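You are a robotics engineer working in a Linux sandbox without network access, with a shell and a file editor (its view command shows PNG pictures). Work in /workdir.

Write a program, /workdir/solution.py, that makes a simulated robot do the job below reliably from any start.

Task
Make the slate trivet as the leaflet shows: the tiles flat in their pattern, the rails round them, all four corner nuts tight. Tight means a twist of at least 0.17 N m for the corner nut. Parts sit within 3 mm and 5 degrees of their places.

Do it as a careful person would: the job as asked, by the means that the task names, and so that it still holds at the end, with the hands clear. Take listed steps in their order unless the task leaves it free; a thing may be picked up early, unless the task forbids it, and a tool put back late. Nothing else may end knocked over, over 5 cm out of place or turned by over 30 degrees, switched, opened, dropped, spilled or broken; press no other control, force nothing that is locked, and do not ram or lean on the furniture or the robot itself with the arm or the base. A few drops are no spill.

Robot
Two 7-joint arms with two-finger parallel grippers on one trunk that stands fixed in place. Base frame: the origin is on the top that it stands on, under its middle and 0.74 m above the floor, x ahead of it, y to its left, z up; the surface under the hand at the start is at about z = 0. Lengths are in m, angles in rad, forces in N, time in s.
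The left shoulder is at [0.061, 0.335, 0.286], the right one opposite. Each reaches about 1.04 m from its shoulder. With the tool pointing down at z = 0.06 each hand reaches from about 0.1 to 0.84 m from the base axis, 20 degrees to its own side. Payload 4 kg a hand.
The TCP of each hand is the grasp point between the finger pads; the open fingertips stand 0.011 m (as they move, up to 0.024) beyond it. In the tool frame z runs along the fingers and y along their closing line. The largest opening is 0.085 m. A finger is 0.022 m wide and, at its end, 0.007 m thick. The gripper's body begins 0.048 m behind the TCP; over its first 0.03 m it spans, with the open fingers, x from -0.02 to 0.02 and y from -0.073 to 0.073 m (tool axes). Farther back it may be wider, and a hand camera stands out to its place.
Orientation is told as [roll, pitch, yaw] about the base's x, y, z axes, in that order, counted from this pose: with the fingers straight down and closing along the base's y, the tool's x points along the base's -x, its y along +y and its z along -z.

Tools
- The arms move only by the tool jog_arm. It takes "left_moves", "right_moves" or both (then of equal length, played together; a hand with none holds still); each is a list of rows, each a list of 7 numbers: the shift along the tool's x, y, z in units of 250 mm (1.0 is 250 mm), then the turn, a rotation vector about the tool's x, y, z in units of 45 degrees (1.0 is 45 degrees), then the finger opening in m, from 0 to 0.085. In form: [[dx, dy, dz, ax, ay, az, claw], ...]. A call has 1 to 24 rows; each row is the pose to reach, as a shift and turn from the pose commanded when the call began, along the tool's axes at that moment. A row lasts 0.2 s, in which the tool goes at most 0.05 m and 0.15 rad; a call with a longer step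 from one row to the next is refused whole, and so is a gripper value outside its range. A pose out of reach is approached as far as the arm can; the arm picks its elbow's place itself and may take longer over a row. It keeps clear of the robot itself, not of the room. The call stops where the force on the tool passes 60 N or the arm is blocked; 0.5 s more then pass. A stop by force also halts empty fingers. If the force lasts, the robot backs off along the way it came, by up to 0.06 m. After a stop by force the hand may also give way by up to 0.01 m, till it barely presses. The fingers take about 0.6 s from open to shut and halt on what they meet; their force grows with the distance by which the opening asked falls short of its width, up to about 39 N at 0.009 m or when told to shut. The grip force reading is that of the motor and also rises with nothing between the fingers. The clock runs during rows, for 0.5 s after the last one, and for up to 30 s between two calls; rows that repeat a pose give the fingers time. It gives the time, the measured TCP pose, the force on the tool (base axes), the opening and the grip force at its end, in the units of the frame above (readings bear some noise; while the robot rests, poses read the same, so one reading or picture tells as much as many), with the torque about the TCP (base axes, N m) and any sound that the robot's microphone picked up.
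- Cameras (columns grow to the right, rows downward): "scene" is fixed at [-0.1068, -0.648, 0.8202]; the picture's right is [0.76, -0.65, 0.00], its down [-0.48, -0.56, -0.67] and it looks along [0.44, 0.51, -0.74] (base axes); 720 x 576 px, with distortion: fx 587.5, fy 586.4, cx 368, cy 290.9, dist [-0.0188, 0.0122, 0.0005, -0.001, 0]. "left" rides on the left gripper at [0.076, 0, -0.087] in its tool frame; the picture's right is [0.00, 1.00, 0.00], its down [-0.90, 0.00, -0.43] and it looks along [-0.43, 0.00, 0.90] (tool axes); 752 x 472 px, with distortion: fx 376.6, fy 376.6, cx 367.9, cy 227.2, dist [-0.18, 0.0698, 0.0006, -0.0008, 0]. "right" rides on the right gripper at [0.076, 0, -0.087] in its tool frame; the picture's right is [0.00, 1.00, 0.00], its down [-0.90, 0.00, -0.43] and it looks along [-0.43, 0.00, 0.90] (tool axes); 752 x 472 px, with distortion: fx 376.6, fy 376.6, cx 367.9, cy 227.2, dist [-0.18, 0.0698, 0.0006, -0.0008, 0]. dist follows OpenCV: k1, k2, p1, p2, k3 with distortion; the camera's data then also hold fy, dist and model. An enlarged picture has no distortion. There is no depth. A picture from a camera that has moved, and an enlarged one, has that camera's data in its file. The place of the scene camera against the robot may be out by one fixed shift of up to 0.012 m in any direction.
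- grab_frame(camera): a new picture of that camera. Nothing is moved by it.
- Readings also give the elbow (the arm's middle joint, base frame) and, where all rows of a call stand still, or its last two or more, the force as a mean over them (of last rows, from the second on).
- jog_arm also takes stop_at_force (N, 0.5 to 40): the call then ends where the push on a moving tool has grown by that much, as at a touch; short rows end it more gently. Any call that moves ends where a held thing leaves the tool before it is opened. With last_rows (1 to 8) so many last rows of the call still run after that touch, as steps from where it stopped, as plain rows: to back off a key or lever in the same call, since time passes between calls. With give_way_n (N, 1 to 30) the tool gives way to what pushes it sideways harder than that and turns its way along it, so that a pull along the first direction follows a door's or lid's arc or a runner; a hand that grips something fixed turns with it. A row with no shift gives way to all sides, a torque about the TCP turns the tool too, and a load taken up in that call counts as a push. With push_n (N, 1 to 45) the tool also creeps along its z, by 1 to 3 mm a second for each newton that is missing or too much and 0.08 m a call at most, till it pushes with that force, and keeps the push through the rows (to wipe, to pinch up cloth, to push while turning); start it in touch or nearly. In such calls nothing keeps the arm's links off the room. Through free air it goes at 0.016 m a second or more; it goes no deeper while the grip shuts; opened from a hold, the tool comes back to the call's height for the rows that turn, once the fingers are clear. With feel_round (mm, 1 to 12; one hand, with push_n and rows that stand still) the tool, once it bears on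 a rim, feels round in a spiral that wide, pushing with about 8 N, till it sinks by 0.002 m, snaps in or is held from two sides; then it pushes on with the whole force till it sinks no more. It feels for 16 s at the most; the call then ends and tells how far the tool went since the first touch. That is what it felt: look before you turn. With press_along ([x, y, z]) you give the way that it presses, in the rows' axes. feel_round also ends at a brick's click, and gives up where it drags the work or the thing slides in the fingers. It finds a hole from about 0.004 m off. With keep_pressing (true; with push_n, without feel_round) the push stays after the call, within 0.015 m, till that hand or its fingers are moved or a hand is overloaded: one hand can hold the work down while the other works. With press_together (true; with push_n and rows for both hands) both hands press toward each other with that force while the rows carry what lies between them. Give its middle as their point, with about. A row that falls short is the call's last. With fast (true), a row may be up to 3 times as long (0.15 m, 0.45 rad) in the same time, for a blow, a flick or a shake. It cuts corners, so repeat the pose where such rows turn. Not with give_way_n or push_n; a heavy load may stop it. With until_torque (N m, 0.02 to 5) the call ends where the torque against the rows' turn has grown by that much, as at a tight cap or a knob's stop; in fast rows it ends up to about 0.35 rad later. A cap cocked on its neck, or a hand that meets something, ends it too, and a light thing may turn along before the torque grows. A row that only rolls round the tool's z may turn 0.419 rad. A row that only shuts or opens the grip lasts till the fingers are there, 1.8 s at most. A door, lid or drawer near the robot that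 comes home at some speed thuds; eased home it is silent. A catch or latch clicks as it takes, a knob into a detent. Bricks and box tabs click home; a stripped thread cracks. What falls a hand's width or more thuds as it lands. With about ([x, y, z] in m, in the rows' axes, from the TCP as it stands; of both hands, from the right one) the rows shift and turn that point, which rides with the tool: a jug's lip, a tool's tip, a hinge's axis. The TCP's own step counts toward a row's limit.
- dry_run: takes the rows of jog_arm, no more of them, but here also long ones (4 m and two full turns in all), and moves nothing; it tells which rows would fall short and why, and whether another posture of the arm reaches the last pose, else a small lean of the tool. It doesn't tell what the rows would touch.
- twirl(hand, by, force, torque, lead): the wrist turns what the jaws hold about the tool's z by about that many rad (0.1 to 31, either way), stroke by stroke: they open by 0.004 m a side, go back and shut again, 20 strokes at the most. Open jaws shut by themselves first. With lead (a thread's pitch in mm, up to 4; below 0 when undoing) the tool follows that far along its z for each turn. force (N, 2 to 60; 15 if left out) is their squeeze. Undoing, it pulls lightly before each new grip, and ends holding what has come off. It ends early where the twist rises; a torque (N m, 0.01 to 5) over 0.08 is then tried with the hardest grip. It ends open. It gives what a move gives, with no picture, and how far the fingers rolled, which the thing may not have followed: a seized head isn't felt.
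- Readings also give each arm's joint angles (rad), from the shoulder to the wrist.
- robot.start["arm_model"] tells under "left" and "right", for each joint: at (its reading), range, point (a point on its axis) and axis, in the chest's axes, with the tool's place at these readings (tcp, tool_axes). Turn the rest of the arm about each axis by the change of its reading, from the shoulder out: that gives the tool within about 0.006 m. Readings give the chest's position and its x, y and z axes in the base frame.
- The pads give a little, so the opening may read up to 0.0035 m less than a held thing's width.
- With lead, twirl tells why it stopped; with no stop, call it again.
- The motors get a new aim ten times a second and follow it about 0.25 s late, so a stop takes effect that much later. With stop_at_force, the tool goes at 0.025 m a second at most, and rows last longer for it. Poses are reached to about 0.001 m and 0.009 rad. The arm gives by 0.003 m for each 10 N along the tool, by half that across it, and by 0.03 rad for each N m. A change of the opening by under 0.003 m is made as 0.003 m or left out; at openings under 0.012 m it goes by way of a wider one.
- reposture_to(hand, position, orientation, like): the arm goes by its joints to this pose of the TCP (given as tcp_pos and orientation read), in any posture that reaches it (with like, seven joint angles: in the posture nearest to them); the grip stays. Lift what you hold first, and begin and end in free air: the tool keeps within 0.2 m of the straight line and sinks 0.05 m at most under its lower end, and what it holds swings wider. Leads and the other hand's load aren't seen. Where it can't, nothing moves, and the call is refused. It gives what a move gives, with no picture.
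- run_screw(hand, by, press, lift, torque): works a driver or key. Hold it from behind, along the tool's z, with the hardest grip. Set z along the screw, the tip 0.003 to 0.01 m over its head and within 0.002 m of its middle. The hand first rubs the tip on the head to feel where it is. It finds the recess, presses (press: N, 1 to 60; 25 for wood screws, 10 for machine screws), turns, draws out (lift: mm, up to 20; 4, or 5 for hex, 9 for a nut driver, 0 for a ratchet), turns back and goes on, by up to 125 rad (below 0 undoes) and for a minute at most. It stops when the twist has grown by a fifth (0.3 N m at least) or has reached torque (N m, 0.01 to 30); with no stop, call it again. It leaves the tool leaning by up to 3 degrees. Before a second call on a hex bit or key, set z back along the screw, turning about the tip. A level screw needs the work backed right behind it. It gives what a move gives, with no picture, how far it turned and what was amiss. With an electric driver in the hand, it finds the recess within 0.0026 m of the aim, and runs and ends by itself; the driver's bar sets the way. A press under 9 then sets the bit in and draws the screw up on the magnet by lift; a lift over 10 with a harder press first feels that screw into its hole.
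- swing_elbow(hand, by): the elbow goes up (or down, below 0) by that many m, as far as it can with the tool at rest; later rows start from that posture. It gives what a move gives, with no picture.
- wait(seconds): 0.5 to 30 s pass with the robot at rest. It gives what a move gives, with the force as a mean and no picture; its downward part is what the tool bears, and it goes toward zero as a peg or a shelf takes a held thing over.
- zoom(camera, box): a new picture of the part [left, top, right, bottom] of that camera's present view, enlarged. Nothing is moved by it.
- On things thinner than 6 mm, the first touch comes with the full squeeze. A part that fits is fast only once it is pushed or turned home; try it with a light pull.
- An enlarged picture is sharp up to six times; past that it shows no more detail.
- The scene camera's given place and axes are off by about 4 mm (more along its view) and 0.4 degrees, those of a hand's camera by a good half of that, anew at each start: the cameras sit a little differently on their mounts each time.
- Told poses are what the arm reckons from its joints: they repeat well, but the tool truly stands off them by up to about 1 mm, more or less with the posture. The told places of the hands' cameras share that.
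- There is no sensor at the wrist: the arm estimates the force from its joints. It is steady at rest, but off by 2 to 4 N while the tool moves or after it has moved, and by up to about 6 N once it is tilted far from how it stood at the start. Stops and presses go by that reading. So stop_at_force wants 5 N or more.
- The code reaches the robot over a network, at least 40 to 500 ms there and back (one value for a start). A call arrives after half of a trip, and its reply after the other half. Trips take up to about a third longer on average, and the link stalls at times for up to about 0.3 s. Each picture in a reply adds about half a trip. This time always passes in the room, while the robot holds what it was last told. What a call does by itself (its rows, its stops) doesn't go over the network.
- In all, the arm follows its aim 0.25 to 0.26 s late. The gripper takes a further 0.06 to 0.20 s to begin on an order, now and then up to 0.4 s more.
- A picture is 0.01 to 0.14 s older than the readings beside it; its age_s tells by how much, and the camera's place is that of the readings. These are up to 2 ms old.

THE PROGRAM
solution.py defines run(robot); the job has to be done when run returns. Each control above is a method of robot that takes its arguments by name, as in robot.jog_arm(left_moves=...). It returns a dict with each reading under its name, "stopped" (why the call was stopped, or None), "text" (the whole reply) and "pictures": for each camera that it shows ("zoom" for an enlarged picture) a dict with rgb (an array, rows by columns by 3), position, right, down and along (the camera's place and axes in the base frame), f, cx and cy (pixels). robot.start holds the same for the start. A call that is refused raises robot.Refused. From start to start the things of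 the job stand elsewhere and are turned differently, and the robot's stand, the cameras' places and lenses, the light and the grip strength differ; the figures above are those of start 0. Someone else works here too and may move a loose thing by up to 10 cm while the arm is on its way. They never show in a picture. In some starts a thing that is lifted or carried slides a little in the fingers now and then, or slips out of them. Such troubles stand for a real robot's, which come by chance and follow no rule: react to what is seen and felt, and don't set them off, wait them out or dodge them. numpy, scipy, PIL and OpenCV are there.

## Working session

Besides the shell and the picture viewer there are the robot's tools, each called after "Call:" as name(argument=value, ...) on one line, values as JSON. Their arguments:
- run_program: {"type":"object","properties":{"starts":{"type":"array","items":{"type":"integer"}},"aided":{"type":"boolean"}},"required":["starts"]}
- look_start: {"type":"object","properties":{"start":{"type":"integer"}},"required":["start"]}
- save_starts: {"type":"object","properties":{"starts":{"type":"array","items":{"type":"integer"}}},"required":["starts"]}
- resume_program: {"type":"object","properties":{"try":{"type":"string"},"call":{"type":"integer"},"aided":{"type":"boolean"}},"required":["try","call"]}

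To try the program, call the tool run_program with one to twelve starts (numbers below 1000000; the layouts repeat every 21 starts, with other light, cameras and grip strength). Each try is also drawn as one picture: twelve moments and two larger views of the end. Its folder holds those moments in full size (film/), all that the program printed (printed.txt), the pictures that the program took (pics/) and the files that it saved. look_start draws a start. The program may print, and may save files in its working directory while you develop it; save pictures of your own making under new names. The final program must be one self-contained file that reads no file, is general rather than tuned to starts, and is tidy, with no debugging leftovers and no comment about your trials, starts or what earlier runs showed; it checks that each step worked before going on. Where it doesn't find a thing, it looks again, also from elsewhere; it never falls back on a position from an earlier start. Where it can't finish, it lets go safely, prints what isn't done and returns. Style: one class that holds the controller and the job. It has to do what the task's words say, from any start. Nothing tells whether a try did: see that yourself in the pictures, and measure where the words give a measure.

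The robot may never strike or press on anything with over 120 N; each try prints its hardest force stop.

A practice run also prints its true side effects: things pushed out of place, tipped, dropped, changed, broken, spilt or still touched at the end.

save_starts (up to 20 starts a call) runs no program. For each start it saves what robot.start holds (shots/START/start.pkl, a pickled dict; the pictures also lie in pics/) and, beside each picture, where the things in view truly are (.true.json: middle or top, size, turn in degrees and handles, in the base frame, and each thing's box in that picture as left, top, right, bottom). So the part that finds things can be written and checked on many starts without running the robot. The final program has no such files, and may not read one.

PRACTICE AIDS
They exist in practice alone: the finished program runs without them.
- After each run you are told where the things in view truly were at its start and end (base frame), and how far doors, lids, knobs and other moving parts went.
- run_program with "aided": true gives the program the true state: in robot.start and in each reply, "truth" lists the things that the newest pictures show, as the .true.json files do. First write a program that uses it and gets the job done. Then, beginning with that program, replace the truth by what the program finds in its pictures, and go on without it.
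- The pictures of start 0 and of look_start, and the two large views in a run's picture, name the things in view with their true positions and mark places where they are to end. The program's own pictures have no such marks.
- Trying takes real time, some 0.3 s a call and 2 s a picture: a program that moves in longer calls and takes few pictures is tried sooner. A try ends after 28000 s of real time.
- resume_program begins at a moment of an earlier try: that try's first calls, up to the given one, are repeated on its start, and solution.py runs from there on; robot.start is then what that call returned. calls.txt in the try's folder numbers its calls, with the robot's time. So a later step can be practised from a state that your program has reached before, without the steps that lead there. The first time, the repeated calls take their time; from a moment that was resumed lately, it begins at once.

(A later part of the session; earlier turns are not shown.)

Call:
run_program(starts=[117,118,119,120,121,122,123,124,125,126,133,134], aided=false)

```text
start 117: the program ran to its end; ended at 1598 s after 694 calls; force stops 0; side effects: none; picture: runs/040_start117/film.png
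truly, at the start (base frame, m): trivet board middle [0.402, -0.14, 0.025], turned -89.0 degrees; long rail middle [0.141, -0.13, 0.008], turned 92.0 degrees; short rail middle [0.35, 0.057, 0.008], turned 0.0 degrees; long rail middle [0.234, -0.173, 0.008], turned -89.0 degrees; short rail middle [0.402, -0.336, 0.008], turned 4.0 degrees; orange square tile middle [0.258, 0.119, 0.006], turned 153.0 degrees; green square tile middle [0.283, -0.418, 0.006], turned -102.0 degrees; green square tile middle [0.225, 0.329, 0.006], turned 150.0 degrees; beige corner tile middle [0.569, 0.242, 0.006], turned -99.0 degrees; beige corner tile middle [0.325, -0.508, 0.006], turned -105.0 degrees; beige corner tile middle [0.457, -0.432, 0.006], turned -68.0 degrees; beige corner tile middle [0.393, 0.136, 0.006], turned -104.0 degrees; black end tile middle [0.46, -0.533, 0.006], turned 72.0 degrees; grey end tile middle [0.268, 0.206, 0.006], turned -65.0 degrees; grey end tile middle [0.517, 0.111, 0.006], turned -178.0 degrees; black end tile middle [0.198, -0.378, 0.006], turned -123.0 degrees
truly, at the end (base frame, m): trivet board middle [0.402, -0.141, 0.025], turned -89.0 degrees; long rail middle [0.486, -0.139, 0.028], turned 91.0 degrees; short rail middle [0.399, -0.016, 0.028], turned 1.0 degrees; long rail middle [0.319, -0.142, 0.028], turned -89.0 degrees; short rail middle [0.404, -0.267, 0.028], turned 1.0 degrees; orange square tile middle [0.367, -0.142, 0.026], turned 136.0 degrees; orange square tile middle [0.437, -0.141, 0.026], turned 46.0 degrees; green square tile middle [0.403, -0.176, 0.026], turned -134.0 degrees; green square tile middle [0.4, -0.105, 0.026], turned 46.0 degrees; beige corner tile middle [0.438, -0.103, 0.026], turned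 -179.0 degrees; beige corner tile middle [0.44, -0.178, 0.026], turned 91.0 degrees; beige corner tile middle [0.365, -0.178, 0.026], turned 1.0 degrees; beige corner tile middle [0.364, -0.104, 0.026], turned -89.0 degrees; black end tile middle [0.439, -0.23, 0.026], turned 91.0 degrees; grey end tile middle [0.435, -0.05, 0.026], turned -89.0 degrees; grey end tile middle [0.369, -0.232, 0.026], turned 91.0 degrees
  142.3 s  long rail laid, 0.8 mm and 0.2 degrees off
  164.0 s  long rail laid, 0.8 mm and 0.1 degrees off
  188.6 s  orange tile laid, 0.4 mm and 0.0 degrees off
  217.5 s  orange tile laid, 0.8 mm and 0.2 degrees off
  239.1 s  green tile laid, 0.4 mm and 0.0 degrees off
  270.4 s  green tile laid, 1.1 mm and 0.3 degrees off
  292.9 s  beige tile laid, 0.1 mm and 0.3 degrees off
  319.4 s  beige tile laid, 0.7 mm and 0.0 degrees off
  344.6 s  beige tile laid, 1.1 mm and 0.1 degrees off
  373.3 s  beige tile laid, 1.1 mm and 0.2 degrees off
  398.6 s  black tile laid, 0.6 mm and 0.3 degrees off
  430.0 s  black tile laid, 1.1 mm and 0.2 degrees off
  446.2 s  the grey tile stopped 16 mm above its place
  462.3 s  grey tile laid, 0.6 mm and 0.1 degrees off
  488.4 s  grey tile laid, 0.7 mm and 0.0 degrees off
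  495.5 s  the black tile needs a closer look
  503.9 s  black tile laid, 1.1 mm and 0.1 degrees off
  530.2 s  short rail laid, 0.3 mm and 0.3 degrees off
  532.6 s  the black tile needs a closer look
  541.2 s  black tile laid, 1.3 mm and 0.5 degrees off
  573.2 s  short rail laid, 1.1 mm and 0.1 degrees off
  596.0 s  nut laid, 0.8 mm and 0.0 degrees off
  804.1 s  nut tight
  844.0 s  nut laid, 0.1 mm and 0.0 degrees off
 1043.6 s  nut tight
 1081.8 s  nut laid, 0.4 mm and 0.0 degrees off
 1286.3 s  nut tight
 1304.2 s  the nut slipped out of the right hand
 1318.4 s  the nut in the fingers is upside down
 1391.8 s  nut laid, 0.3 mm and 0.0 degrees off
 1593.9 s  nut tight
 1597.7 s  the trivet is finished

start 118: the program ran to its end; ended at 1677 s after 712 calls; force stops 0; side effects: none; picture: runs/040_start118/film.png
truly, at the start (base frame, m): trivet board middle [0.454, -0.126, 0.025], turned -53.0 degrees; long rail middle [0.267, -0.309, 0.008], turned -21.0 degrees; short rail middle [0.296, 0.014, 0.008], turned 50.0 degrees; long rail middle [0.366, -0.261, 0.008], turned -45.0 degrees; short rail middle [0.641, -0.217, 0.008], turned 45.0 degrees; orange square tile middle [0.066, -0.073, 0.006], turned -43.0 degrees; orange square tile middle [0.393, -0.435, 0.006], turned -142.0 degrees; green square tile middle [0.6, -0.367, 0.006], turned -69.0 degrees; green square tile middle [0.205, 0.032, 0.006], turned -158.0 degrees; beige corner tile middle [0.326, 0.166, 0.006], turned -10.0 degrees; beige corner tile middle [0.687, -0.541, 0.006], turned -77.0 degrees; beige corner tile middle [0.663, -0.424, 0.006], turned -54.0 degrees; beige corner tile middle [0.214, 0.277, 0.006], turned -40.0 degrees; black end tile middle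 [0.721, -0.246, 0.006], turned -123.0 degrees; grey end tile middle [0.18, -0.095, 0.006], turned 32.0 degrees; grey end tile middle [0.065, 0.228, 0.006], turned -48.0 degrees
truly, at the end (base frame, m): trivet board middle [0.453, -0.126, 0.025], turned -53.0 degrees; long rail middle [0.52, -0.075, 0.028], turned -53.0 degrees; short rail middle [0.377, -0.026, 0.028], turned 37.0 degrees; long rail middle [0.386, -0.175, 0.028], turned -53.0 degrees; short rail middle [0.528, -0.225, 0.028], turned 37.0 degrees; orange square tile middle [0.482, -0.105, 0.026], turned 82.0 degrees; orange square tile middle [0.427, -0.146, 0.026], turned -98.0 degrees; green square tile middle [0.475, -0.154, 0.026], turned -8.0 degrees; green square tile middle [0.432, -0.098, 0.026], turned 172.0 degrees; beige corner tile middle [0.462, -0.074, 0.026], turned -143.0 degrees; beige corner tile middle [0.447, -0.177, 0.026], turned 37.0 degrees; beige corner tile middle [0.402, -0.119, 0.026], turned -53.0 degrees; beige corner tile middle [0.506, -0.133, 0.026], turned 127.0 degrees; black end tile middle [0.372, -0.074, 0.026], turned -53.0 degrees; grey end tile middle [0.428, -0.033, 0.026], turned 127.0 degrees; grey end tile middle [0.48, -0.218, 0.026], turned -53.0 degrees
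  140.2 s  long rail laid, 1.3 mm and 0.4 degrees off
  163.8 s  long rail laid, 0.9 mm and 0.0 degrees off
  187.2 s  orange tile laid, 1.2 mm and 0.2 degrees off
  224.7 s  orange tile laid, 0.4 mm and 0.1 degrees off
  250.6 s  green tile laid, 0.7 mm and 0.0 degrees off
  292.2 s  green tile laid, 0.3 mm and 0.0 degrees off
  322.7 s  beige tile laid, 0.8 mm and 0.2 degrees off
  348.8 s  beige tile laid, 1.1 mm and 0.0 degrees off
  379.9 s  beige tile laid, 0.7 mm and 0.0 degrees off
  433.9 s  beige tile laid, 0.7 mm and 0.1 degrees off
  481.4 s  black tile laid, 1.6 mm and 0.5 degrees off
  521.0 s  black tile laid, 1.2 mm and 0.2 degrees off
  547.3 s  grey tile laid, 0.1 mm and 0.1 degrees off
  620.2 s  grey tile laid, 0.5 mm and 0.4 degrees off
  649.7 s  short rail laid, 1.5 mm and 0.0 degrees off
  690.8 s  short rail laid, 2.4 mm and 0.3 degrees off
  711.4 s  nut laid, 0.3 mm and 0.0 degrees off
  915.9 s  nut tight
  934.0 s  nut laid, 1.0 mm and 0.0 degrees off
 1142.2 s  nut tight
 1184.4 s  nut laid, 0.8 mm and 0.0 degrees off
 1393.5 s  nut tight
 1409.8 s  the nut slipped out of the left hand
 1442.2 s  nut laid, 0.6 mm and 0.0 degrees off
 1657.9 s  nut tight
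 1661.3 s  the black tile needs a closer look
 1669.9 s  black tile laid, 0.4 mm and 0.1 degrees off
 1676.8 s  the trivet is finished

start 119: the program ran to its end; ended at 1800 s after 720 calls; force stops 0; side effects: none; picture: runs/040_start119/film.png
truly, at the start (base frame, m): trivet board middle [0.43, 0.011, 0.025], turned -88.0 degrees; long rail middle [0.104, -0.018, 0.008], turned 101.0 degrees; short rail middle [0.422, 0.198, 0.008], turned 3.0 degrees; long rail middle [0.289, 0.003, 0.008], turned -92.0 degrees; short rail middle [0.351, -0.179, 0.008], turned -2.0 degrees; orange square tile middle [0.095, 0.214, 0.006], turned -19.0 degrees; orange square tile middle [0.338, -0.47, 0.006], turned 171.0 degrees; green square tile middle [0.333, -0.265, 0.006], turned -61.0 degrees; green square tile middle [0.456, 0.372, 0.006], turned -19.0 degrees; beige corner tile middle [0.389, 0.275, 0.006], turned -109.0 degrees; beige corner tile middle [0.327, -0.366, 0.006], turned 41.0 degrees; beige corner tile middle [0.434, -0.273, 0.006], turned 170.0 degrees; beige corner tile middle [0.328, 0.51, 0.006], turned 98.0 degrees; black end tile middle [0.218, -0.304, 0.006], turned 120.0 degrees; grey end tile middle [0.287, 0.353, 0.006], turned 43.0 degrees; grey end tile middle [0.603, 0.266, 0.006], turned 136.0 degrees
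truly, at the end (base frame, m): trivet board middle [0.431, 0.011, 0.025], turned -88.0 degrees; long rail middle [0.514, 0.014, 0.028], turned 92.0 degrees; short rail middle [0.426, 0.135, 0.028], turned 2.0 degrees; long rail middle [0.347, 0.008, 0.028], turned -88.0 degrees; short rail middle [0.435, -0.114, 0.028], turned 2.0 degrees; orange square tile middle [0.395, 0.01, 0.026], turned 47.0 degrees; orange square tile middle [0.465, 0.012, 0.026], turned 137.0 degrees; green square tile middle [0.432, -0.024, 0.026], turned -41.0 degrees; green square tile middle [0.43, 0.046, 0.026], turned -43.0 degrees; beige corner tile middle [0.467, 0.05, 0.026], turned -178.0 degrees; beige corner tile middle [0.395, -0.027, 0.026], turned 2.0 degrees; beige corner tile middle [0.47, -0.025, 0.026], turned 92.0 degrees; beige corner tile middle [0.392, 0.046, 0.026], turned -88.0 degrees; black end tile middle [0.392, 0.1, 0.026], turned 92.0 degrees; grey end tile middle [0.462, 0.102, 0.026], turned 92.0 degrees; grey end tile middle [0.4, -0.08, 0.026], turned 92.0 degrees
  107.8 s  long rail laid, 1.1 mm and 0.1 degrees off
  136.3 s  long rail laid, 1.2 mm and 0.0 degrees off
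  172.9 s  orange tile laid, 0.4 mm and 0.2 degrees off
  227.8 s  orange tile laid, 1.0 mm and 0.1 degrees off
  250.1 s  the green tile slipped out of the left hand
  273.3 s  green tile laid, 0.6 mm and 1.4 degrees off
  284.4 s  the green tile slipped out of the left hand
  319.1 s  green tile laid, 0.4 mm and 0.1 degrees off
  346.7 s  beige tile laid, 0.7 mm and 0.2 degrees off
  389.1 s  beige tile laid, 0.2 mm and 0.6 degrees off
  418.7 s  beige tile laid, 1.0 mm and 0.2 degrees off
  451.1 s  beige tile laid, 1.1 mm and 0.1 degrees off
  493.0 s  black tile laid, 0.2 mm and 0.1 degrees off
  536.8 s  black tile laid, 0.6 mm and 0.5 degrees off
  575.0 s  grey tile laid, 0.9 mm and 0.3 degrees off
  606.0 s  grey tile laid, 0.4 mm and 0.4 degrees off
  609.4 s  the black tile needs a closer look
  619.7 s  black tile laid, 1.2 mm and 0.2 degrees off
  648.9 s  short rail laid, 1.4 mm and 0.0 degrees off
  682.8 s  short rail laid, 0.2 mm and 0.1 degrees off
  694.9 s  the nut slipped out of the left hand
  801.8 s  nut laid, 0.6 mm and 0.0 degrees off
 1011.4 s  nut tight
 1035.0 s  nut laid, 0.2 mm and 0.0 degrees off
 1265.8 s  nut tight
 1287.0 s  nut laid, 0.5 mm and 0.0 degrees off
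 1511.1 s  nut tight
 1528.8 s  the nut slipped out of the right hand
 1555.6 s  nut laid, 0.5 mm and 0.0 degrees off
 1774.1 s  nut tight
 1776.5 s  the black tile needs a closer look
 1776.5 s  the black tile needs a closer look
 1782.8 s  black tile laid, 1.3 mm and 0.1 degrees off
 1792.7 s  black tile laid, 0.7 mm and 0.0 degrees off
 1799.9 s  the trivet is finished

start 120: the program ran to its end; ended at 1773 s after 688 calls; force stops 0; side effects: none; picture: runs/040_start120/film.png
truly, at the start (base frame, m): trivet board middle [0.444, -0.088, 0.025], turned 180.0 degrees; long rail middle [0.492, 0.145, 0.008], turned -175.0 degrees; short rail middle [0.638, -0.054, 0.008], turned -90.0 degrees; long rail middle [0.463, 0.066, 0.008], turned 172.0 degrees; short rail middle [0.268, -0.053, 0.008], turned -86.0 degrees; orange square tile middle [0.741, 0.032, 0.006], turned -148.0 degrees; orange square tile middle [0.252, 0.094, 0.006], turned 89.0 degrees; green square tile middle [0.147, -0.324, 0.006], turned -87.0 degrees; green square tile middle [0.779, 0.165, 0.006], turned -27.0 degrees; beige corner tile middle [0.748, -0.259, 0.006], turned -15.0 degrees; beige corner tile middle [0.102, 0.007, 0.006], turned -84.0 degrees; beige corner tile middle [0.167, -0.106, 0.006], turned 128.0 degrees; beige corner tile middle [0.943, 0.005, 0.006], turned 8.0 degrees; black end tile middle [0.388, 0.25, 0.006], turned 75.0 degrees; grey end tile middle [0.85, -0.106, 0.006], turned 24.0 degrees; grey end tile middle [0.717, -0.118, 0.006], turned -138.0 degrees
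truly, at the end (base frame, m): trivet board middle [0.444, -0.088, 0.025], turned 180.0 degrees; long rail middle [0.443, -0.172, 0.028], turned 180.0 degrees; short rail middle [0.569, -0.089, 0.028], turned -90.0 degrees; long rail middle [0.444, -0.005, 0.028], turned 180.0 degrees; short rail middle [0.318, -0.087, 0.028], turned -90.0 degrees; orange square tile middle [0.444, -0.122, 0.026], turned 134.0 degrees; orange square tile middle [0.444, -0.053, 0.026], turned 135.0 degrees; green square tile middle [0.409, -0.087, 0.026], turned -45.0 degrees; green square tile middle [0.479, -0.088, 0.026], turned -45.0 degrees; beige corner tile middle [0.407, -0.125, 0.026], turned 0.0 degrees; beige corner tile middle [0.407, -0.05, 0.026], turned -91.0 degrees; beige corner tile middle [0.48, -0.125, 0.026], turned 90.0 degrees; beige corner tile middle [0.482, -0.05, 0.026], turned 180.0 degrees; black end tile middle [0.534, -0.054, 0.026], turned 0.0 degrees; grey end tile middle [0.354, -0.052, 0.026], turned 0.0 degrees; grey end tile middle [0.533, -0.124, 0.026], turned -180.0 degrees
  139.7 s  long rail laid, 0.6 mm and 0.1 degrees off
  173.2 s  long rail laid, 0.6 mm and 0.2 degrees off
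  199.7 s  orange tile laid, 0.9 mm and 0.1 degrees off
  231.0 s  orange tile laid, 1.0 mm and 0.3 degrees off
  263.1 s  green tile laid, 0.2 mm and 0.0 degrees off
  344.7 s  green tile laid, 0.5 mm and 0.2 degrees off
  382.1 s  beige tile laid, 0.8 mm and 0.3 degrees off
  423.4 s  beige tile laid, 0.5 mm and 0.3 degrees off
  496.3 s  beige tile laid, 0.6 mm and 0.3 degrees off
  556.8 s  beige tile laid, 0.5 mm and 0.2 degrees off
  590.5 s  black tile laid, 1.2 mm and 0.1 degrees off
  635.8 s  black tile laid, 1.2 mm and 0.4 degrees off
  665.3 s  grey tile laid, 0.7 mm and 0.1 degrees off
  720.3 s  grey tile laid, 0.3 mm and 0.1 degrees off
  748.0 s  short rail laid, 1.4 mm and 0.2 degrees off
  750.2 s  the black tile needs a closer look
  762.4 s  black tile laid, 0.7 mm and 0.3 degrees off
  815.2 s  short rail laid, 1.0 mm and 0.1 degrees off
  837.2 s  nut laid, 0.6 mm and 0.0 degrees off
 1051.7 s  nut tight
 1070.0 s  nut laid, 0.7 mm and 0.0 degrees off
 1278.7 s  nut tight
 1299.8 s  nut laid, 0.6 mm and 0.0 degrees off
 1511.2 s  nut tight
 1546.0 s  nut laid, 1.0 mm and 0.0 degrees off
 1768.1 s  nut tight
 1772.8 s  the trivet is finished

start 121: the program ran to its end; ended at 1579 s after 636 calls; force stops 0; side effects: none; picture: runs/040_start121/film.png
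truly, at the start (base frame, m): trivet board middle [0.388, -0.141, 0.025], turned -91.0 degrees; long rail middle [0.165, -0.115, 0.008], turned -95.0 degrees; short rail middle [0.381, 0.05, 0.008], turned 10.0 degrees; long rail middle [0.252, -0.161, 0.008], turned -91.0 degrees; short rail middle [0.624, -0.573, 0.008], turned 176.0 degrees; orange square tile middle [0.518, 0.327, 0.006], turned -108.0 degrees; orange square tile middle [0.257, -0.353, 0.006], turned 167.0 degrees; green square tile middle [0.331, -0.359, 0.006], turned 175.0 degrees; beige corner tile middle [0.533, 0.158, 0.006], turned -35.0 degrees; beige corner tile middle [0.26, -0.616, 0.006], turned -64.0 degrees; beige corner tile middle [0.452, -0.452, 0.006], turned -62.0 degrees; beige corner tile middle [0.365, 0.371, 0.006], turned -57.0 degrees; black end tile middle [0.161, -0.424, 0.006], turned 69.0 degrees; grey end tile middle [0.287, 0.189, 0.006], turned 123.0 degrees; grey end tile middle [0.392, 0.163, 0.006], turned 3.0 degrees; black end tile middle [0.26, -0.486, 0.006], turned 101.0 degrees
truly, at the end (base frame, m): trivet board middle [0.388, -0.141, 0.025], turned -91.0 degrees; long rail middle [0.471, -0.142, 0.028], turned -91.0 degrees; short rail middle [0.389, -0.016, 0.028], turned -1.0 degrees; long rail middle [0.304, -0.139, 0.028], turned -91.0 degrees; short rail middle [0.387, -0.265, 0.028], turned 179.0 degrees; orange square tile middle [0.423, -0.141, 0.026], turned -136.0 degrees; orange square tile middle [0.353, -0.14, 0.026], turned 134.0 degrees; green square tile middle [0.387, -0.176, 0.026], turned -136.0 degrees; green square tile middle [0.389, -0.106, 0.026], turned -46.0 degrees; beige corner tile middle [0.351, -0.104, 0.026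], turned -91.0 degrees; beige corner tile middle [0.425, -0.179, 0.026], turned 89.0 degrees; beige corner tile middle [0.35, -0.177, 0.026], turned -1.0 degrees; beige corner tile middle [0.427, -0.104, 0.026], turned 179.0 degrees; black end tile middle [0.354, -0.049, 0.026], turned 89.0 degrees; grey end tile middle [0.424, -0.052, 0.026], turned 89.0 degrees; grey end tile middle [0.352, -0.23, 0.026], turned -91.0 degrees
  131.4 s  long rail laid, 1.4 mm and 0.0 degrees off
  159.8 s  long rail laid, 0.5 mm and 0.2 degrees off
  193.9 s  orange tile laid, 0.5 mm and 0.4 degrees off
  228.6 s  orange tile laid, 0.6 mm and 0.0 degrees off
  256.8 s  green tile laid, 0.3 mm and 0.0 degrees off
  285.5 s  green tile laid, 0.7 mm and 0.4 degrees off
  316.8 s  beige tile laid, 1.0 mm and 0.0 degrees off
  342.0 s  beige tile laid, 0.8 mm and 0.1 degrees off
  374.5 s  beige tile laid, 0.8 mm and 0.1 degrees off
  411.6 s  beige tile laid, 0.5 mm and 0.2 degrees off
  443.1 s  black tile laid, 0.9 mm and 0.4 degrees off
  493.1 s  black tile laid, 0.6 mm and 0.2 degrees off
  519.3 s  grey tile laid, 1.0 mm and 0.1 degrees off
  547.5 s  grey tile laid, 0.6 mm and 0.2 degrees off
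  572.5 s  short rail laid, 0.9 mm and 0.0 degrees off
  607.0 s  short rail laid, 0.9 mm and 0.0 degrees off
  621.9 s  nut laid, 0.4 mm and 0.0 degrees off
  829.5 s  nut tight
  849.5 s  nut laid, 0.2 mm and 0.0 degrees off
 1070.2 s  nut tight
 1114.9 s  nut laid, 0.5 mm and 0.0 degrees off
 1320.7 s  nut tight
 1367.1 s  nut laid, 0.4 mm and 0.0 degrees off
 1574.0 s  nut tight
 1578.5 s  the trivet is finished

start 122: the program ran to its end; ended at 1654 s after 681 calls; force stops 0; side effects: none; picture: runs/040_start122/film.png
truly, at the start (base frame, m): trivet board middle [0.427, 0.008, 0.025], turned -93.0 degrees; long rail middle [0.16, 0.025, 0.008], turned 81.0 degrees; short rail middle [0.42, 0.198, 0.008], turned -2.0 degrees; long rail middle [0.277, 0.054, 0.008], turned -91.0 degrees; short rail middle [0.434, -0.22, 0.008], turned -2.0 degrees; orange square tile middle [0.693, 0.22, 0.006], turned 88.0 degrees; orange square tile middle [0.31, -0.306, 0.006], turned 175.0 degrees; green square tile middle [0.486, -0.395, 0.006], turned 164.0 degrees; green square tile middle [0.493, 0.273, 0.006], turned -80.0 degrees; beige corner tile middle [0.622, 0.465, 0.006], turned 90.0 degrees; beige corner tile middle [0.282, -0.443, 0.006], turned 129.0 degrees; beige corner tile middle [0.44, -0.3, 0.006], turned 131.0 degrees; beige corner tile middle [0.48, 0.372, 0.006], turned -121.0 degrees; black end tile middle [0.249, -0.198, 0.006], turned -125.0 degrees; grey end tile middle [0.274, 0.256, 0.006], turned -83.0 degrees; grey end tile middle [0.586, 0.228, 0.006], turned 55.0 degrees
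truly, at the end (base frame, m): trivet board middle [0.426, 0.009, 0.025], turned -93.0 degrees; long rail middle [0.51, 0.004, 0.028], turned 87.0 degrees; short rail middle [0.433, 0.133, 0.028], turned -3.0 degrees; long rail middle [0.343, 0.012, 0.028], turned -93.0 degrees; short rail middle [0.421, -0.117, 0.028], turned -3.0 degrees; orange square tile middle [0.462, 0.006, 0.026], turned 42.0 degrees; orange square tile middle [0.391, 0.01, 0.026], turned -138.0 degrees; green square tile middle [0.424, -0.026, 0.026], turned 132.0 degrees; green square tile middle [0.428, 0.043, 0.026], turned -48.0 degrees; beige corner tile middle [0.462, -0.031, 0.026], turned 87.0 degrees; beige corner tile middle [0.391, 0.047, 0.026], turned -93.0 degrees; beige corner tile middle [0.466, 0.044, 0.026], turned 177.0 degrees; beige corner tile middle [0.387, -0.027, 0.026], turned -2.0 degrees; black end tile middle [0.395, 0.1, 0.026], turned -93.0 degrees; grey end tile middle [0.388, -0.079, 0.026], turned -93.0 degrees; grey end tile middle [0.465, 0.096, 0.026], turned -93.0 degrees
  116.2 s  long rail laid, 0.9 mm and 0.1 degrees off
  146.9 s  long rail laid, 0.9 mm and 0.1 degrees off
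  178.4 s  orange tile laid, 0.3 mm and 0.7 degrees off
  212.8 s  orange tile laid, 0.7 mm and 0.3 degrees off
  240.2 s  green tile laid, 0.6 mm and 0.1 degrees off
  265.9 s  green tile laid, 0.3 mm and 0.1 degrees off
  293.4 s  beige tile laid, 0.7 mm and 0.3 degrees off
  324.6 s  beige tile laid, 0.4 mm and 0.2 degrees off
  358.5 s  beige tile laid, 0.1 mm and 0.2 degrees off
  370.7 s  the beige tile slipped out of the left hand
  430.9 s  beige tile laid, 0.2 mm and 0.3 degrees off
  470.6 s  black tile laid, 1.3 mm and 0.2 degrees off
  505.6 s  black tile laid, 0.3 mm and 0.1 degrees off
  537.8 s  grey tile laid, 0.6 mm and 0.2 degrees off
  573.9 s  grey tile laid, 0.9 mm and 0.0 degrees off
  576.8 s  the black tile needs a closer look
  579.5 s  black tile laid, 0.5 mm and 0.3 degrees off
  581.9 s  the black tile needs a closer look
  585.0 s  black tile laid, 0.5 mm and 0.1 degrees off
  587.6 s  the black tile needs a closer look
  590.7 s  black tile laid, 0.6 mm and 0.2 degrees off
  614.7 s  short rail laid, 1.0 mm and 0.1 degrees off
  643.4 s  short rail laid, 1.0 mm and 0.0 degrees off
  665.2 s  nut laid, 0.3 mm and 0.0 degrees off
  873.1 s  nut tight
  915.5 s  nut laid, 0.3 mm and 0.0 degrees off
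 1136.2 s  nut tight
 1172.9 s  nut laid, 0.5 mm and 0.0 degrees off
 1393.5 s  nut tight
 1441.0 s  nut laid, 0.4 mm and 0.0 degrees off
 1649.1 s  nut tight
 1653.5 s  the trivet is finished

start 123: the program ran to its end; ended at 1639 s after 703 calls; force stops 0; side effects: none; picture: runs/040_start123/film.png
truly, at the start (base frame, m): trivet board middle [0.496, -0.135, 0.025], turned -41.0 degrees; long rail middle [0.304, -0.265, 0.008], turned -46.0 degrees; short rail middle [0.259, 0.004, 0.008], turned -45.0 degrees; long rail middle [0.223, -0.312, 0.008], turned 149.0 degrees; short rail middle [0.834, -0.179, 0.008], turned 148.0 degrees; orange square tile middle [0.17, -0.103, 0.006], turned -36.0 degrees; orange square tile middle [0.521, -0.528, 0.006], turned -62.0 degrees; green square tile middle [0.822, -0.467, 0.006], turned 170.0 degrees; green square tile middle [0.276, -0.132, 0.006], turned 146.0 degrees; beige corner tile middle [0.349, 0.05, 0.006], turned 116.0 degrees; beige corner tile middle [0.729, -0.509, 0.006], turned -34.0 degrees; beige corner tile middle [0.579, -0.339, 0.006], turned -155.0 degrees; beige corner tile middle [0.128, 0.153, 0.006], turned 30.0 degrees; black end tile middle [0.525, -0.404, 0.006], turned -121.0 degrees; grey end tile middle [0.067, -0.163, 0.006], turned -2.0 degrees; grey end tile middle [0.266, 0.174, 0.006], turned -32.0 degrees
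truly, at the end (base frame, m): trivet board middle [0.496, -0.135, 0.025], turned -41.0 degrees; long rail middle [0.441, -0.198, 0.028], turned -42.0 degrees; short rail middle [0.403, -0.052, 0.028], turned -131.0 degrees; long rail middle [0.552, -0.073, 0.028], turned 139.0 degrees; short rail middle [0.59, -0.219, 0.028], turned -131.0 degrees; orange square tile middle [0.52, -0.11, 0.026], turned -86.0 degrees; orange square tile middle [0.473, -0.161, 0.026], turned 4.0 degrees; green square tile middle [0.522, -0.158, 0.026], turned -177.0 degrees; green square tile middle [0.47, -0.112, 0.026], turned 94.0 degrees; beige corner tile middle [0.549, -0.131, 0.026], turned 139.0 degrees; beige corner tile middle [0.443, -0.139, 0.026], turned -41.0 degrees; beige corner tile middle [0.493, -0.082, 0.026], turned -131.0 degrees; beige corner tile middle [0.501, -0.188, 0.026], turned 49.0 degrees; black end tile middle [0.587, -0.168, 0.026], turned -41.0 degrees; grey end tile middle [0.541, -0.222, 0.026], turned -41.0 degrees; grey end tile middle [0.452, -0.05, 0.026], turned -41.0 degrees
  105.3 s  long rail laid, 0.8 mm and 0.4 degrees off
  146.0 s  long rail laid, 1.1 mm and 0.1 degrees off
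  169.9 s  orange tile laid, 0.2 mm and 0.4 degrees off
  195.2 s  orange tile laid, 1.1 mm and 0.7 degrees off
  217.3 s  green tile laid, 0.6 mm and 0.0 degrees off
  244.3 s  green tile laid, 0.3 mm and 0.2 degrees off
  267.3 s  beige tile laid, 0.7 mm and 0.1 degrees off
  300.3 s  beige tile laid, 1.0 mm and 0.1 degrees off
  330.4 s  beige tile laid, 0.8 mm and 0.0 degrees off
  368.0 s  beige tile laid, 0.3 mm and 0.2 degrees off
  392.9 s  black tile laid, 1.2 mm and 0.1 degrees off
  429.3 s  black tile laid, 0.8 mm and 0.4 degrees off
  440.6 s  the grey tile slipped out of the left hand
  471.8 s  grey tile laid, 0.3 mm and 0.0 degrees off
  519.6 s  grey tile laid, 1.0 mm and 0.0 degrees off
  547.1 s  short rail laid, 1.1 mm and 0.2 degrees off
  592.5 s  short rail laid, 1.4 mm and 0.1 degrees off
  609.7 s  nut laid, 0.3 mm and 0.0 degrees off
  814.9 s  nut tight
  832.4 s  nut laid, 0.4 mm and 0.0 degrees off
 1036.0 s  nut tight
 1045.4 s  the nut slipped out of the right hand
 1114.5 s  nut laid, 0.1 mm and 0.0 degrees off
 1322.4 s  nut tight
 1368.3 s  nut laid, 0.8 mm and 0.0 degrees off
 1628.5 s  nut tight
 1632.3 s  the black tile needs a closer look
 1634.7 s  black tile laid, 1.1 mm and 0.1 degrees off
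 1638.8 s  the trivet is finished

start 124: the program ran to its end; ended at 3927 s after 1195 calls; force stops 0; side effects: none; picture: runs/040_start124/film.png
truly, at the start (base frame, m): trivet board middle [0.421, 0.105, 0.025], turned -90.0 degrees; long rail middle [0.224, 0.126, 0.008], turned -86.0 degrees; short rail middle [0.425, 0.286, 0.008], turned -1.0 degrees; long rail middle [0.292, 0.112, 0.008], turned -91.0 degrees; short rail middle [0.515, -0.393, 0.008], turned -25.0 degrees; orange square tile middle [0.446, 0.47, 0.006], turned -13.0 degrees; orange square tile middle [0.27, -0.157, 0.006], turned -3.0 degrees; green square tile middle [0.353, -0.109, 0.006], turned -68.0 degrees; green square tile middle [0.279, 0.349, 0.006], turned -2.0 degrees; beige corner tile middle [0.361, 0.381, 0.006], turned 79.0 degrees; beige corner tile middle [0.416, -0.259, 0.006], turned 28.0 degrees; beige corner tile middle [0.48, -0.159, 0.006], turned 168.0 degrees; beige corner tile middle [0.475, 0.575, 0.006], turned 18.0 degrees; black end tile middle [0.186, -0.148, 0.006], turned 101.0 degrees; grey end tile middle [0.16, 0.311, 0.006], turned -98.0 degrees; grey end tile middle [0.589, 0.463, 0.006], turned 30.0 degrees
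truly, at the end (base frame, m): trivet board middle [0.421, 0.105, 0.025], turned -90.0 degrees; long rail middle [0.339, 0.105, 0.028], turned -90.0 degrees; short rail middle [0.425, 0.286, 0.008], turned -1.0 degrees; long rail middle [0.505, 0.104, 0.028], turned -90.0 degrees; short rail middle [0.515, -0.393, 0.008], turned -25.0 degrees; orange square tile middle [0.456, 0.105, 0.026], turned -45.0 degrees; orange square tile middle [0.386, 0.105, 0.026], turned 45.0 degrees; green square tile middle [0.421, 0.071, 0.026], turned -45.0 degrees; green square tile middle [0.422, 0.14, 0.026], turned -45.0 degrees; beige corner tile middle [0.459, 0.068, 0.026], turned 90.0 degrees; beige corner tile middle [0.385, 0.067, 0.026], turned 0.0 degrees; beige corner tile middle [0.46, 0.142, 0.026], turned -180.0 degrees; beige corner tile middle [0.384, 0.142, 0.026], turned -90.0 degrees; black end tile middle [0.386, 0.195, 0.026], turned 90.0 degrees; grey end tile middle [0.308, 0.169, 0.028], turned -90.0 degrees; grey end tile middle [0.457, 0.195, 0.026], turned 90.0 degrees
  161.0 s  long rail laid, 1.9 mm and 0.2 degrees off
  194.2 s  long rail laid, 1.3 mm and 0.1 degrees off
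  224.1 s  orange tile laid, 0.7 mm and 0.1 degrees off
  264.4 s  orange tile laid, 0.3 mm and 0.4 degrees off
  312.4 s  green tile laid, 1.5 mm and 0.2 degrees off
  351.8 s  green tile laid, 0.1 mm and 0.2 degrees off
  385.7 s  beige tile laid, 1.0 mm and 0.1 degrees off
  422.9 s  beige tile laid, 0.3 mm and 0.1 degrees off
  461.9 s  beige tile laid, 0.3 mm and 0.2 degrees off
  523.7 s  beige tile laid, 0.5 mm and 0.1 degrees off
  567.5 s  black tile laid, 0.7 mm and 0.3 degrees off
  585.4 s  the black tile slipped out of the right hand
  635.6 s  black tile laid, 1.1 mm and 0.2 degrees off
  671.9 s  grey tile laid, 0.8 mm and 0.2 degrees off
  688.8 s  the grey tile slipped out of the left hand
  707.4 s  the grey tile slipped out of the left hand
  828.4 s  no grey tile can be found
  944.4 s  no grey tile can be found
 1070.9 s  no grey tile can be found
 1187.7 s  no grey tile can be found
 1221.0 s  the grey tile isn't where it was
 1392.2 s  no grey tile can be found
 1498.4 s  no grey tile can be found
 1634.1 s  no grey tile can be found
 1755.3 s  no grey tile can be found
 1838.0 s  no grey tile can be found
 1854.3 s  the grey tile isn't where it was
 2006.5 s  no grey tile can be found
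 2109.6 s  no grey tile can be found
 2142.8 s  the grey tile isn't where it was
 2274.9 s  no grey tile can be found
 2281.7 s  the left hand has no clear way
 2412.0 s  no grey tile can be found
 2495.9 s  the fingers did not close on the grey tile as they should
 2611.2 s  no grey tile can be found
 2752.7 s  no grey tile can be found
 2883.8 s  no grey tile can be found
 2976.8 s  no grey tile can be found
 3109.1 s  no grey tile can be found
 3245.6 s  no grey tile can be found
 3348.8 s  no grey tile can be found
 3369.8 s  the grey tile isn't where it was
 3506.7 s  no grey tile can be found
 3614.3 s  no grey tile can be found
 3641.9 s  the grey tile isn't where it was
 3794.3 s  the grey tile isn't where it was
 3917.3 s  no grey tile can be found
 3917.3 s  giving up: too much has gone wrong with this step
 3926.7 s  not done: grey tile, short rail, short rail, nut, nut, nut, nut

start 125: the program ran to its end; ended at 1896 s after 661 calls; force stops 0; side effects: none; picture: runs/040_start125/film.png
truly, at the start (base frame, m): trivet board middle [0.435, -0.117, 0.025], turned -50.0 degrees; long rail middle [0.224, -0.247, 0.008], turned 134.0 degrees; short rail middle [0.3, 0.018, 0.008], turned 41.0 degrees; long rail middle [0.332, -0.221, 0.008], turned -42.0 degrees; short rail middle [0.546, -0.273, 0.008], turned 41.0 degrees; orange square tile middle [0.203, 0.024, 0.006], turned -62.0 degrees; orange square tile middle [0.328, -0.419, 0.006], turned 32.0 degrees; green square tile middle [0.48, -0.592, 0.006], turned -170.0 degrees; green square tile middle [0.101, -0.219, 0.006], turned -85.0 degrees; beige corner tile middle [0.314, 0.205, 0.006], turned -39.0 degrees; beige corner tile middle [0.83, -0.136, 0.006],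 turned 32.0 degrees; beige corner tile middle [0.606, -0.37, 0.006], turned 3.0 degrees; beige corner tile middle [0.133, 0.144, 0.006], turned -33.0 degrees; black end tile middle [0.707, -0.53, 0.006], turned 61.0 degrees; grey end tile middle [0.13, -0.066, 0.006], turned -171.0 degrees; grey end tile middle [0.083, 0.037, 0.006], turned 46.0 degrees
truly, at the end (base frame, m): trivet board middle [0.435, -0.118, 0.025], turned -50.0 degrees; long rail middle [0.498, -0.063, 0.028], turned 130.0 degrees; short rail middle [0.354, -0.021, 0.028], turned 40.0 degrees; long rail middle [0.371, -0.172, 0.028], turned -50.0 degrees; short rail middle [0.514, -0.213, 0.028], turned 40.0 degrees; orange square tile middle [0.461, -0.095, 0.026], turned -95.0 degrees; orange square tile middle [0.408, -0.14, 0.026], turned 86.0 degrees; green square tile middle [0.458, -0.144, 0.026], turned -94.0 degrees; green square tile middle [0.412, -0.091, 0.026], turned -95.0 degrees; beige corner tile middle [0.382, -0.113, 0.026], turned -50.0 degrees; beige corner tile middle [0.487, -0.121, 0.026], turned 131.0 degrees; beige corner tile middle [0.43, -0.169, 0.026], turned 41.0 degrees; beige corner tile middle [0.44, -0.064, 0.026], turned -140.0 degrees; black end tile middle [0.52, -0.164, 0.026], turned 131.0 degrees; grey end tile middle [0.402, -0.027, 0.026], turned -49.0 degrees; grey end tile middle [0.465, -0.208, 0.026], turned -49.0 degrees
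  155.1 s  long rail laid, 0.9 mm and 0.1 degrees off
  193.0 s  long rail laid, 3.1 mm and 0.0 degrees off
  225.0 s  orange tile laid, 0.4 mm and 0.1 degrees off
  257.9 s  orange tile laid, 0.4 mm and 0.1 degrees off
  294.9 s  green tile laid, 0.5 mm and 0.1 degrees off
  332.6 s  green tile laid, 0.3 mm and 0.3 degrees off
  345.8 s  the fingers did not close on the beige tile as they should
  393.3 s  beige tile laid, 1.3 mm and 0.1 degrees off
  427.1 s  beige tile laid, 0.4 mm and 0.0 degrees off
  465.2 s  beige tile laid, 0.5 mm and 0.3 degrees off
  465.2 s  the left hand has no clear way
  470.9 s  the left hand has no clear way
  513.5 s  beige tile laid, 0.9 mm and 0.0 degrees off
  557.1 s  black tile laid, 0.9 mm and 0.5 degrees off
  603.2 s  black tile laid, 0.3 mm and 0.1 degrees off
  642.4 s  grey tile laid, 0.7 mm and 0.2 degrees off
  702.9 s  grey tile laid, 1.1 mm and 0.3 degrees off
  706.8 s  the black tile needs a closer look
  710.5 s  black tile laid, 1.2 mm and 0.2 degrees off
  752.0 s  short rail laid, 0.8 mm and 0.1 degrees off
  754.7 s  the black tile needs a closer look
  754.7 s  the grey tile needs a closer look
  758.3 s  black tile laid, 1.1 mm and 0.0 degrees off
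  770.9 s  grey tile laid, 1.0 mm and 0.5 degrees off
  806.4 s  short rail laid, 0.3 mm and 0.3 degrees off
  827.2 s  nut laid, 1.1 mm and 0.0 degrees off
 1047.9 s  nut tight
 1072.8 s  nut laid, 0.8 mm and 0.0 degrees off
 1290.4 s  nut tight
 1329.3 s  nut laid, 0.0 mm and 0.0 degrees off
 1618.6 s  nut tight
 1618.6 s  the left hand has no clear way
 1629.0 s  the left hand has no clear way
 1662.4 s  nut laid, 0.2 mm and 0.0 degrees off
 1882.3 s  nut tight
 1886.0 s  the grey tile needs a closer look
 1889.7 s  grey tile laid, 1.7 mm and 0.2 degrees off
 1895.3 s  the trivet is finished

start 126: the program ran to its end; ended at 1568 s after 670 calls; force stops 0; side effects: none; picture: runs/040_start126/film.png
truly, at the start (base frame, m): trivet board middle [0.457, -0.118, 0.025], turned -92.0 degrees; long rail middle [0.225, -0.084, 0.008], turned -90.0 degrees; short rail middle [0.352, 0.081, 0.008], turned -6.0 degrees; long rail middle [0.293, -0.187, 0.008], turned -91.0 degrees; short rail middle [0.457, -0.338, 0.008], turned 0.0 degrees; orange square tile middle [0.36, -0.473, 0.006], turned 91.0 degrees; green square tile middle [0.219, -0.29, 0.006], turned -108.0 degrees; green square tile middle [0.304, 0.234, 0.006], turned 27.0 degrees; beige corner tile middle [0.531, 0.163, 0.006], turned -117.0 degrees; beige corner tile middle [0.593, -0.433, 0.006], turned 80.0 degrees; beige corner tile middle [0.156, -0.393, 0.006], turned 171.0 degrees; beige corner tile middle [0.423, 0.253, 0.006], turned -37.0 degrees; black end tile middle [0.358, -0.571, 0.006], turned -103.0 degrees; grey end tile middle [0.319, 0.376, 0.006], turned -157.0 degrees; grey end tile middle [0.546, 0.311, 0.006], turned -159.0 degrees; black end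 tile middle [0.617, -0.317, 0.006], turned -143.0 degrees
truly, at the end (base frame, m): trivet board middle [0.456, -0.119, 0.025], turned -92.0 degrees; long rail middle [0.373, -0.115, 0.028], turned -92.0 degrees; short rail middle [0.461, 0.007, 0.028], turned -2.0 degrees; long rail middle [0.54, -0.122, 0.028], turned -92.0 degrees; short rail middle [0.452, -0.243, 0.028], turned -2.0 degrees; orange square tile middle [0.421, -0.117, 0.026], turned 133.0 degrees; orange square tile middle [0.491, -0.12, 0.026], turned 133.0 degrees; green square tile middle [0.455, -0.153, 0.026], turned -138.0 degrees; green square tile middle [0.458, -0.084, 0.026], turned 42.0 degrees; beige corner tile middle [0.496, -0.083, 0.026], turned 178.0 degrees; beige corner tile middle [0.493, -0.156, 0.026], turned 87.0 degrees; beige corner tile middle [0.419, -0.08, 0.026], turned -92.0 degrees; beige corner tile middle [0.418, -0.154, 0.026], turned -2.0 degrees; black end tile middle [0.487, -0.211, 0.026], turned -92.0 degrees; grey end tile middle [0.418, -0.207, 0.026], turned 87.0 degrees; grey end tile middle [0.495, -0.03, 0.026], turned 87.0 degrees
  126.2 s  long rail laid, 0.8 mm and 0.2 degrees off
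  152.6 s  long rail laid, 0.8 mm and 0.0 degrees off
  178.6 s  orange tile laid, 0.6 mm and 0.1 degrees off
  220.5 s  orange tile laid, 0.4 mm and 0.2 degrees off
  246.2 s  green tile laid, 0.1 mm and 0.1 degrees off
  272.3 s  green tile laid, 0.4 mm and 0.3 degrees off
  284.3 s  the beige tile slipped out of the right hand
  330.0 s  beige tile laid, 0.8 mm and 0.0 degrees off
  361.2 s  beige tile laid, 0.9 mm and 0.0 degrees off
  386.5 s  beige tile laid, 0.7 mm and 0.3 degrees off
  416.2 s  beige tile laid, 1.2 mm and 0.2 degrees off
  457.3 s  black tile laid, 0.2 mm and 0.0 degrees off
  483.1 s  black tile laid, 1.1 mm and 0.0 degrees off
  516.5 s  grey tile laid, 0.6 mm and 0.4 degrees off
  551.9 s  grey tile laid, 0.7 mm and 0.4 degrees off
  578.8 s  short rail laid, 0.9 mm and 0.0 degrees off
  605.7 s  short rail laid, 0.7 mm and 0.1 degrees off
  627.4 s  nut laid, 0.2 mm and 0.0 degrees off
  834.5 s  nut tight
  857.8 s  nut laid, 0.1 mm and 0.0 degrees off
 1061.0 s  nut tight
 1090.4 s  nut laid, 0.4 mm and 0.0 degrees off
 1298.9 s  nut tight
 1343.4 s  nut laid, 0.4 mm and 0.0 degrees off
 1546.0 s  nut tight
 1548.6 s  the black tile needs a closer look
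 1563.9 s  black tile laid, 0.4 mm and 0.1 degrees off
 1568.1 s  the trivet is finished

start 133: the program ran to its end; ended at 1573 s after 709 calls; force stops 0; side effects: none; picture: runs/040_start133/film.png
truly, at the start (base frame, m): trivet board middle [0.449, -0.117, 0.025], turned -45.0 degrees; long rail middle [0.329, -0.257, 0.008], turned -52.0 degrees; short rail middle [0.261, -0.061, 0.008], turned 43.0 degrees; long rail middle [0.214, -0.349, 0.008], turned -46.0 degrees; short rail middle [0.56, -0.24, 0.008], turned -135.0 degrees; orange square tile middle [-0.023, -0.105, 0.006], turned 88.0 degrees; orange square tile middle [0.695, -0.413, 0.006], turned -8.0 degrees; green square tile middle [0.448, -0.408, 0.006], turned -155.0 degrees; green square tile middle [0.14, 0.209, 0.006], turned 108.0 degrees; beige corner tile middle [0.281, 0.083, 0.006], turned -13.0 degrees; beige corner tile middle [0.655, -0.563, 0.006], turned -132.0 degrees; beige corner tile middle [0.641, -0.325, 0.006], turned -169.0 degrees; beige corner tile middle [0.335, 0.208, 0.006], turned 0.0 degrees; black end tile middle [0.785, -0.486, 0.006], turned -83.0 degrees; grey end tile middle [0.025, 0.167, 0.006], turned -72.0 degrees; grey end tile middle [0.099, 0.03, 0.006], turned 42.0 degrees
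truly, at the end (base frame, m): trivet board middle [0.449, -0.117, 0.025], turned -45.0 degrees; long rail middle [0.39, -0.176, 0.028], turned -45.0 degrees; short rail middle [0.361, -0.029, 0.028], turned 45.0 degrees; long rail middle [0.509, -0.058, 0.028], turned -45.0 degrees; short rail middle [0.537, -0.206, 0.028], turned -135.0 degrees; orange square tile middle [0.474, -0.092, 0.026], turned 0.0 degrees; orange square tile middle [0.425, -0.142, 0.026], turned 0.0 degrees; green square tile middle [0.474, -0.142, 0.026], turned -90.0 degrees; green square tile middle [0.424, -0.093, 0.026], turned -180.0 degrees; beige corner tile middle [0.396, -0.118, 0.026], turned -45.0 degrees; beige corner tile middle [0.502, -0.117, 0.026], turned 135.0 degrees; beige corner tile middle [0.449, -0.064, 0.026], turned -135.0 degrees; beige corner tile middle [0.45, -0.17, 0.026], turned 45.0 degrees; black end tile middle [0.538, -0.155, 0.026], turned -45.0 degrees; grey end tile middle [0.41, -0.029, 0.026], turned -45.0 degrees; grey end tile middle [0.488, -0.206, 0.026], turned 135.0 degrees
  117.2 s  long rail laid, 1.4 mm and 0.1 degrees off
  146.3 s  long rail laid, 1.5 mm and 0.2 degrees off
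  168.4 s  orange tile laid, 0.7 mm and 0.1 degrees off
  218.1 s  orange tile laid, 0.7 mm and 0.5 degrees off
  239.8 s  green tile laid, 0.4 mm and 0.1 degrees off
  271.0 s  green tile laid, 0.5 mm and 0.2 degrees off
  290.5 s  beige tile laid, 0.1 mm and 0.2 degrees off
  313.2 s  beige tile laid, 0.1 mm and 0.4 degrees off
  338.9 s  beige tile laid, 0.1 mm and 0.1 degrees off
  367.3 s  beige tile laid, 1.1 mm and 0.1 degrees off
  397.3 s  black tile laid, 0.6 mm and 0.2 degrees off
  451.2 s  black tile laid, 1.0 mm and 0.2 degrees off
  455.8 s  the left hand has no clear way
  491.1 s  grey tile laid, 0.8 mm and 0.1 degrees off
  543.5 s  grey tile laid, 0.7 mm and 0.3 degrees off
  573.9 s  short rail laid, 0.4 mm and 0.0 degrees off
  575.5 s  the black tile needs a closer look
  583.1 s  black tile laid, 1.1 mm and 0.1 degrees off
  639.4 s  short rail laid, 1.6 mm and 0.2 degrees off
  654.8 s  nut laid, 0.3 mm and 0.0 degrees off
  858.7 s  nut tight
  875.2 s  nut laid, 0.6 mm and 0.0 degrees off
 1072.3 s  nut tight
 1124.0 s  nut laid, 0.5 mm and 0.0 degrees off
 1327.5 s  nut tight
 1364.4 s  nut laid, 0.5 mm and 0.0 degrees off
 1567.2 s  nut tight
 1572.8 s  the trivet is finished

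start 134: the program ran to its end; ended at 1595 s after 683 calls; force stops 0; side effects: none; picture: runs/040_start134/film.png
truly, at the start (base frame, m): trivet board middle [0.438, 0.098, 0.025], turned -95.0 degrees; long rail middle [0.136, 0.116, 0.008], turned -64.0 degrees; short rail middle [0.429, 0.279, 0.008], turned 3.0 degrees; long rail middle [0.291, 0.118, 0.008], turned -89.0 degrees; short rail middle [0.467, -0.106, 0.008], turned 3.0 degrees; orange square tile middle [0.365, 0.468, 0.006], turned -68.0 degrees; orange square tile middle [0.503, -0.179, 0.006], turned 89.0 degrees; green square tile middle [0.383, -0.197, 0.006], turned 151.0 degrees; green square tile middle [0.313, 0.613, 0.006], turned 79.0 degrees; beige corner tile middle [0.546, 0.368, 0.006], turned -65.0 degrees; beige corner tile middle [0.142, -0.203, 0.006], turned 61.0 degrees; beige corner tile middle [0.407, -0.342, 0.006], turned -70.0 degrees; beige corner tile middle [0.588, 0.552, 0.006], turned 5.0 degrees; black end tile middle [0.223, -0.089, 0.006], turned -102.0 degrees; grey end tile middle [0.308, 0.351, 0.006], turned -109.0 degrees; grey end tile middle [0.161, 0.413, 0.006], turned 92.0 degrees
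truly, at the end (base frame, m): trivet board middle [0.437, 0.098, 0.025], turned -95.0 degrees; long rail middle [0.521, 0.089, 0.028], turned -95.0 degrees; short rail middle [0.449, 0.222, 0.028], turned -5.0 degrees; long rail middle [0.354, 0.105, 0.028], turned -96.0 degrees; short rail middle [0.426, -0.027, 0.028], turned -6.0 degrees; orange square tile middle [0.402, 0.101, 0.026], turned -141.0 degrees; orange square tile middle [0.471, 0.095, 0.026], turned 130.0 degrees; green square tile middle [0.435, 0.062, 0.026], turned 130.0 degrees; green square tile middle [0.44, 0.133, 0.026], turned 40.0 degrees; beige corner tile middle [0.403, 0.138, 0.026], turned -95.0 degrees; beige corner tile middle [0.471, 0.057, 0.026], turned 85.0 degrees; beige corner tile middle [0.397, 0.064, 0.026], turned -5.0 degrees; beige corner tile middle [0.478, 0.131, 0.026], turned 175.0 degrees; black end tile middle [0.465, 0.005, 0.026], turned -95.0 degrees; grey end tile middle [0.481, 0.184, 0.026], turned -96.0 degrees; grey end tile middle [0.395, 0.012, 0.026], turned 85.0 degrees
    5.3 s  the left hand has no clear way
  129.1 s  long rail laid, 1.0 mm and 0.2 degrees off
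  155.5 s  long rail laid, 1.5 mm and 0.1 degrees off
  173.3 s  orange tile laid, 0.9 mm and 0.0 degrees off
  208.2 s  orange tile laid, 0.4 mm and 0.3 degrees off
  234.0 s  green tile laid, 1.1 mm and 0.3 degrees off
  264.7 s  green tile laid, 0.4 mm and 0.0 degrees off
  292.0 s  beige tile laid, 0.5 mm and 0.1 degrees off
  322.2 s  beige tile laid, 0.5 mm and 0.2 degrees off
  356.0 s  beige tile laid, 0.4 mm and 0.1 degrees off
  411.9 s  beige tile laid, 0.2 mm and 0.3 degrees off
  447.9 s  black tile laid, 0.2 mm and 0.3 degrees off
  486.6 s  black tile laid, 0.6 mm and 0.1 degrees off
  524.3 s  grey tile laid, 0.3 mm and 0.3 degrees off
  554.7 s  grey tile laid, 0.7 mm and 0.2 degrees off
  582.2 s  short rail laid, 0.5 mm and 0.0 degrees off
  609.5 s  short rail laid, 1.3 mm and 0.0 degrees off
  630.7 s  nut laid, 0.4 mm and 0.0 degrees off
  840.6 s  nut tight
  882.5 s  nut laid, 0.5 mm and 0.0 degrees off
 1091.3 s  nut tight
 1131.9 s  nut laid, 0.7 mm and 0.0 degrees off
 1338.6 s  nut tight
 1385.9 s  nut laid, 0.6 mm and 0.0 degrees off
 1590.5 s  nut tight
 1595.4 s  the trivet is finished
```

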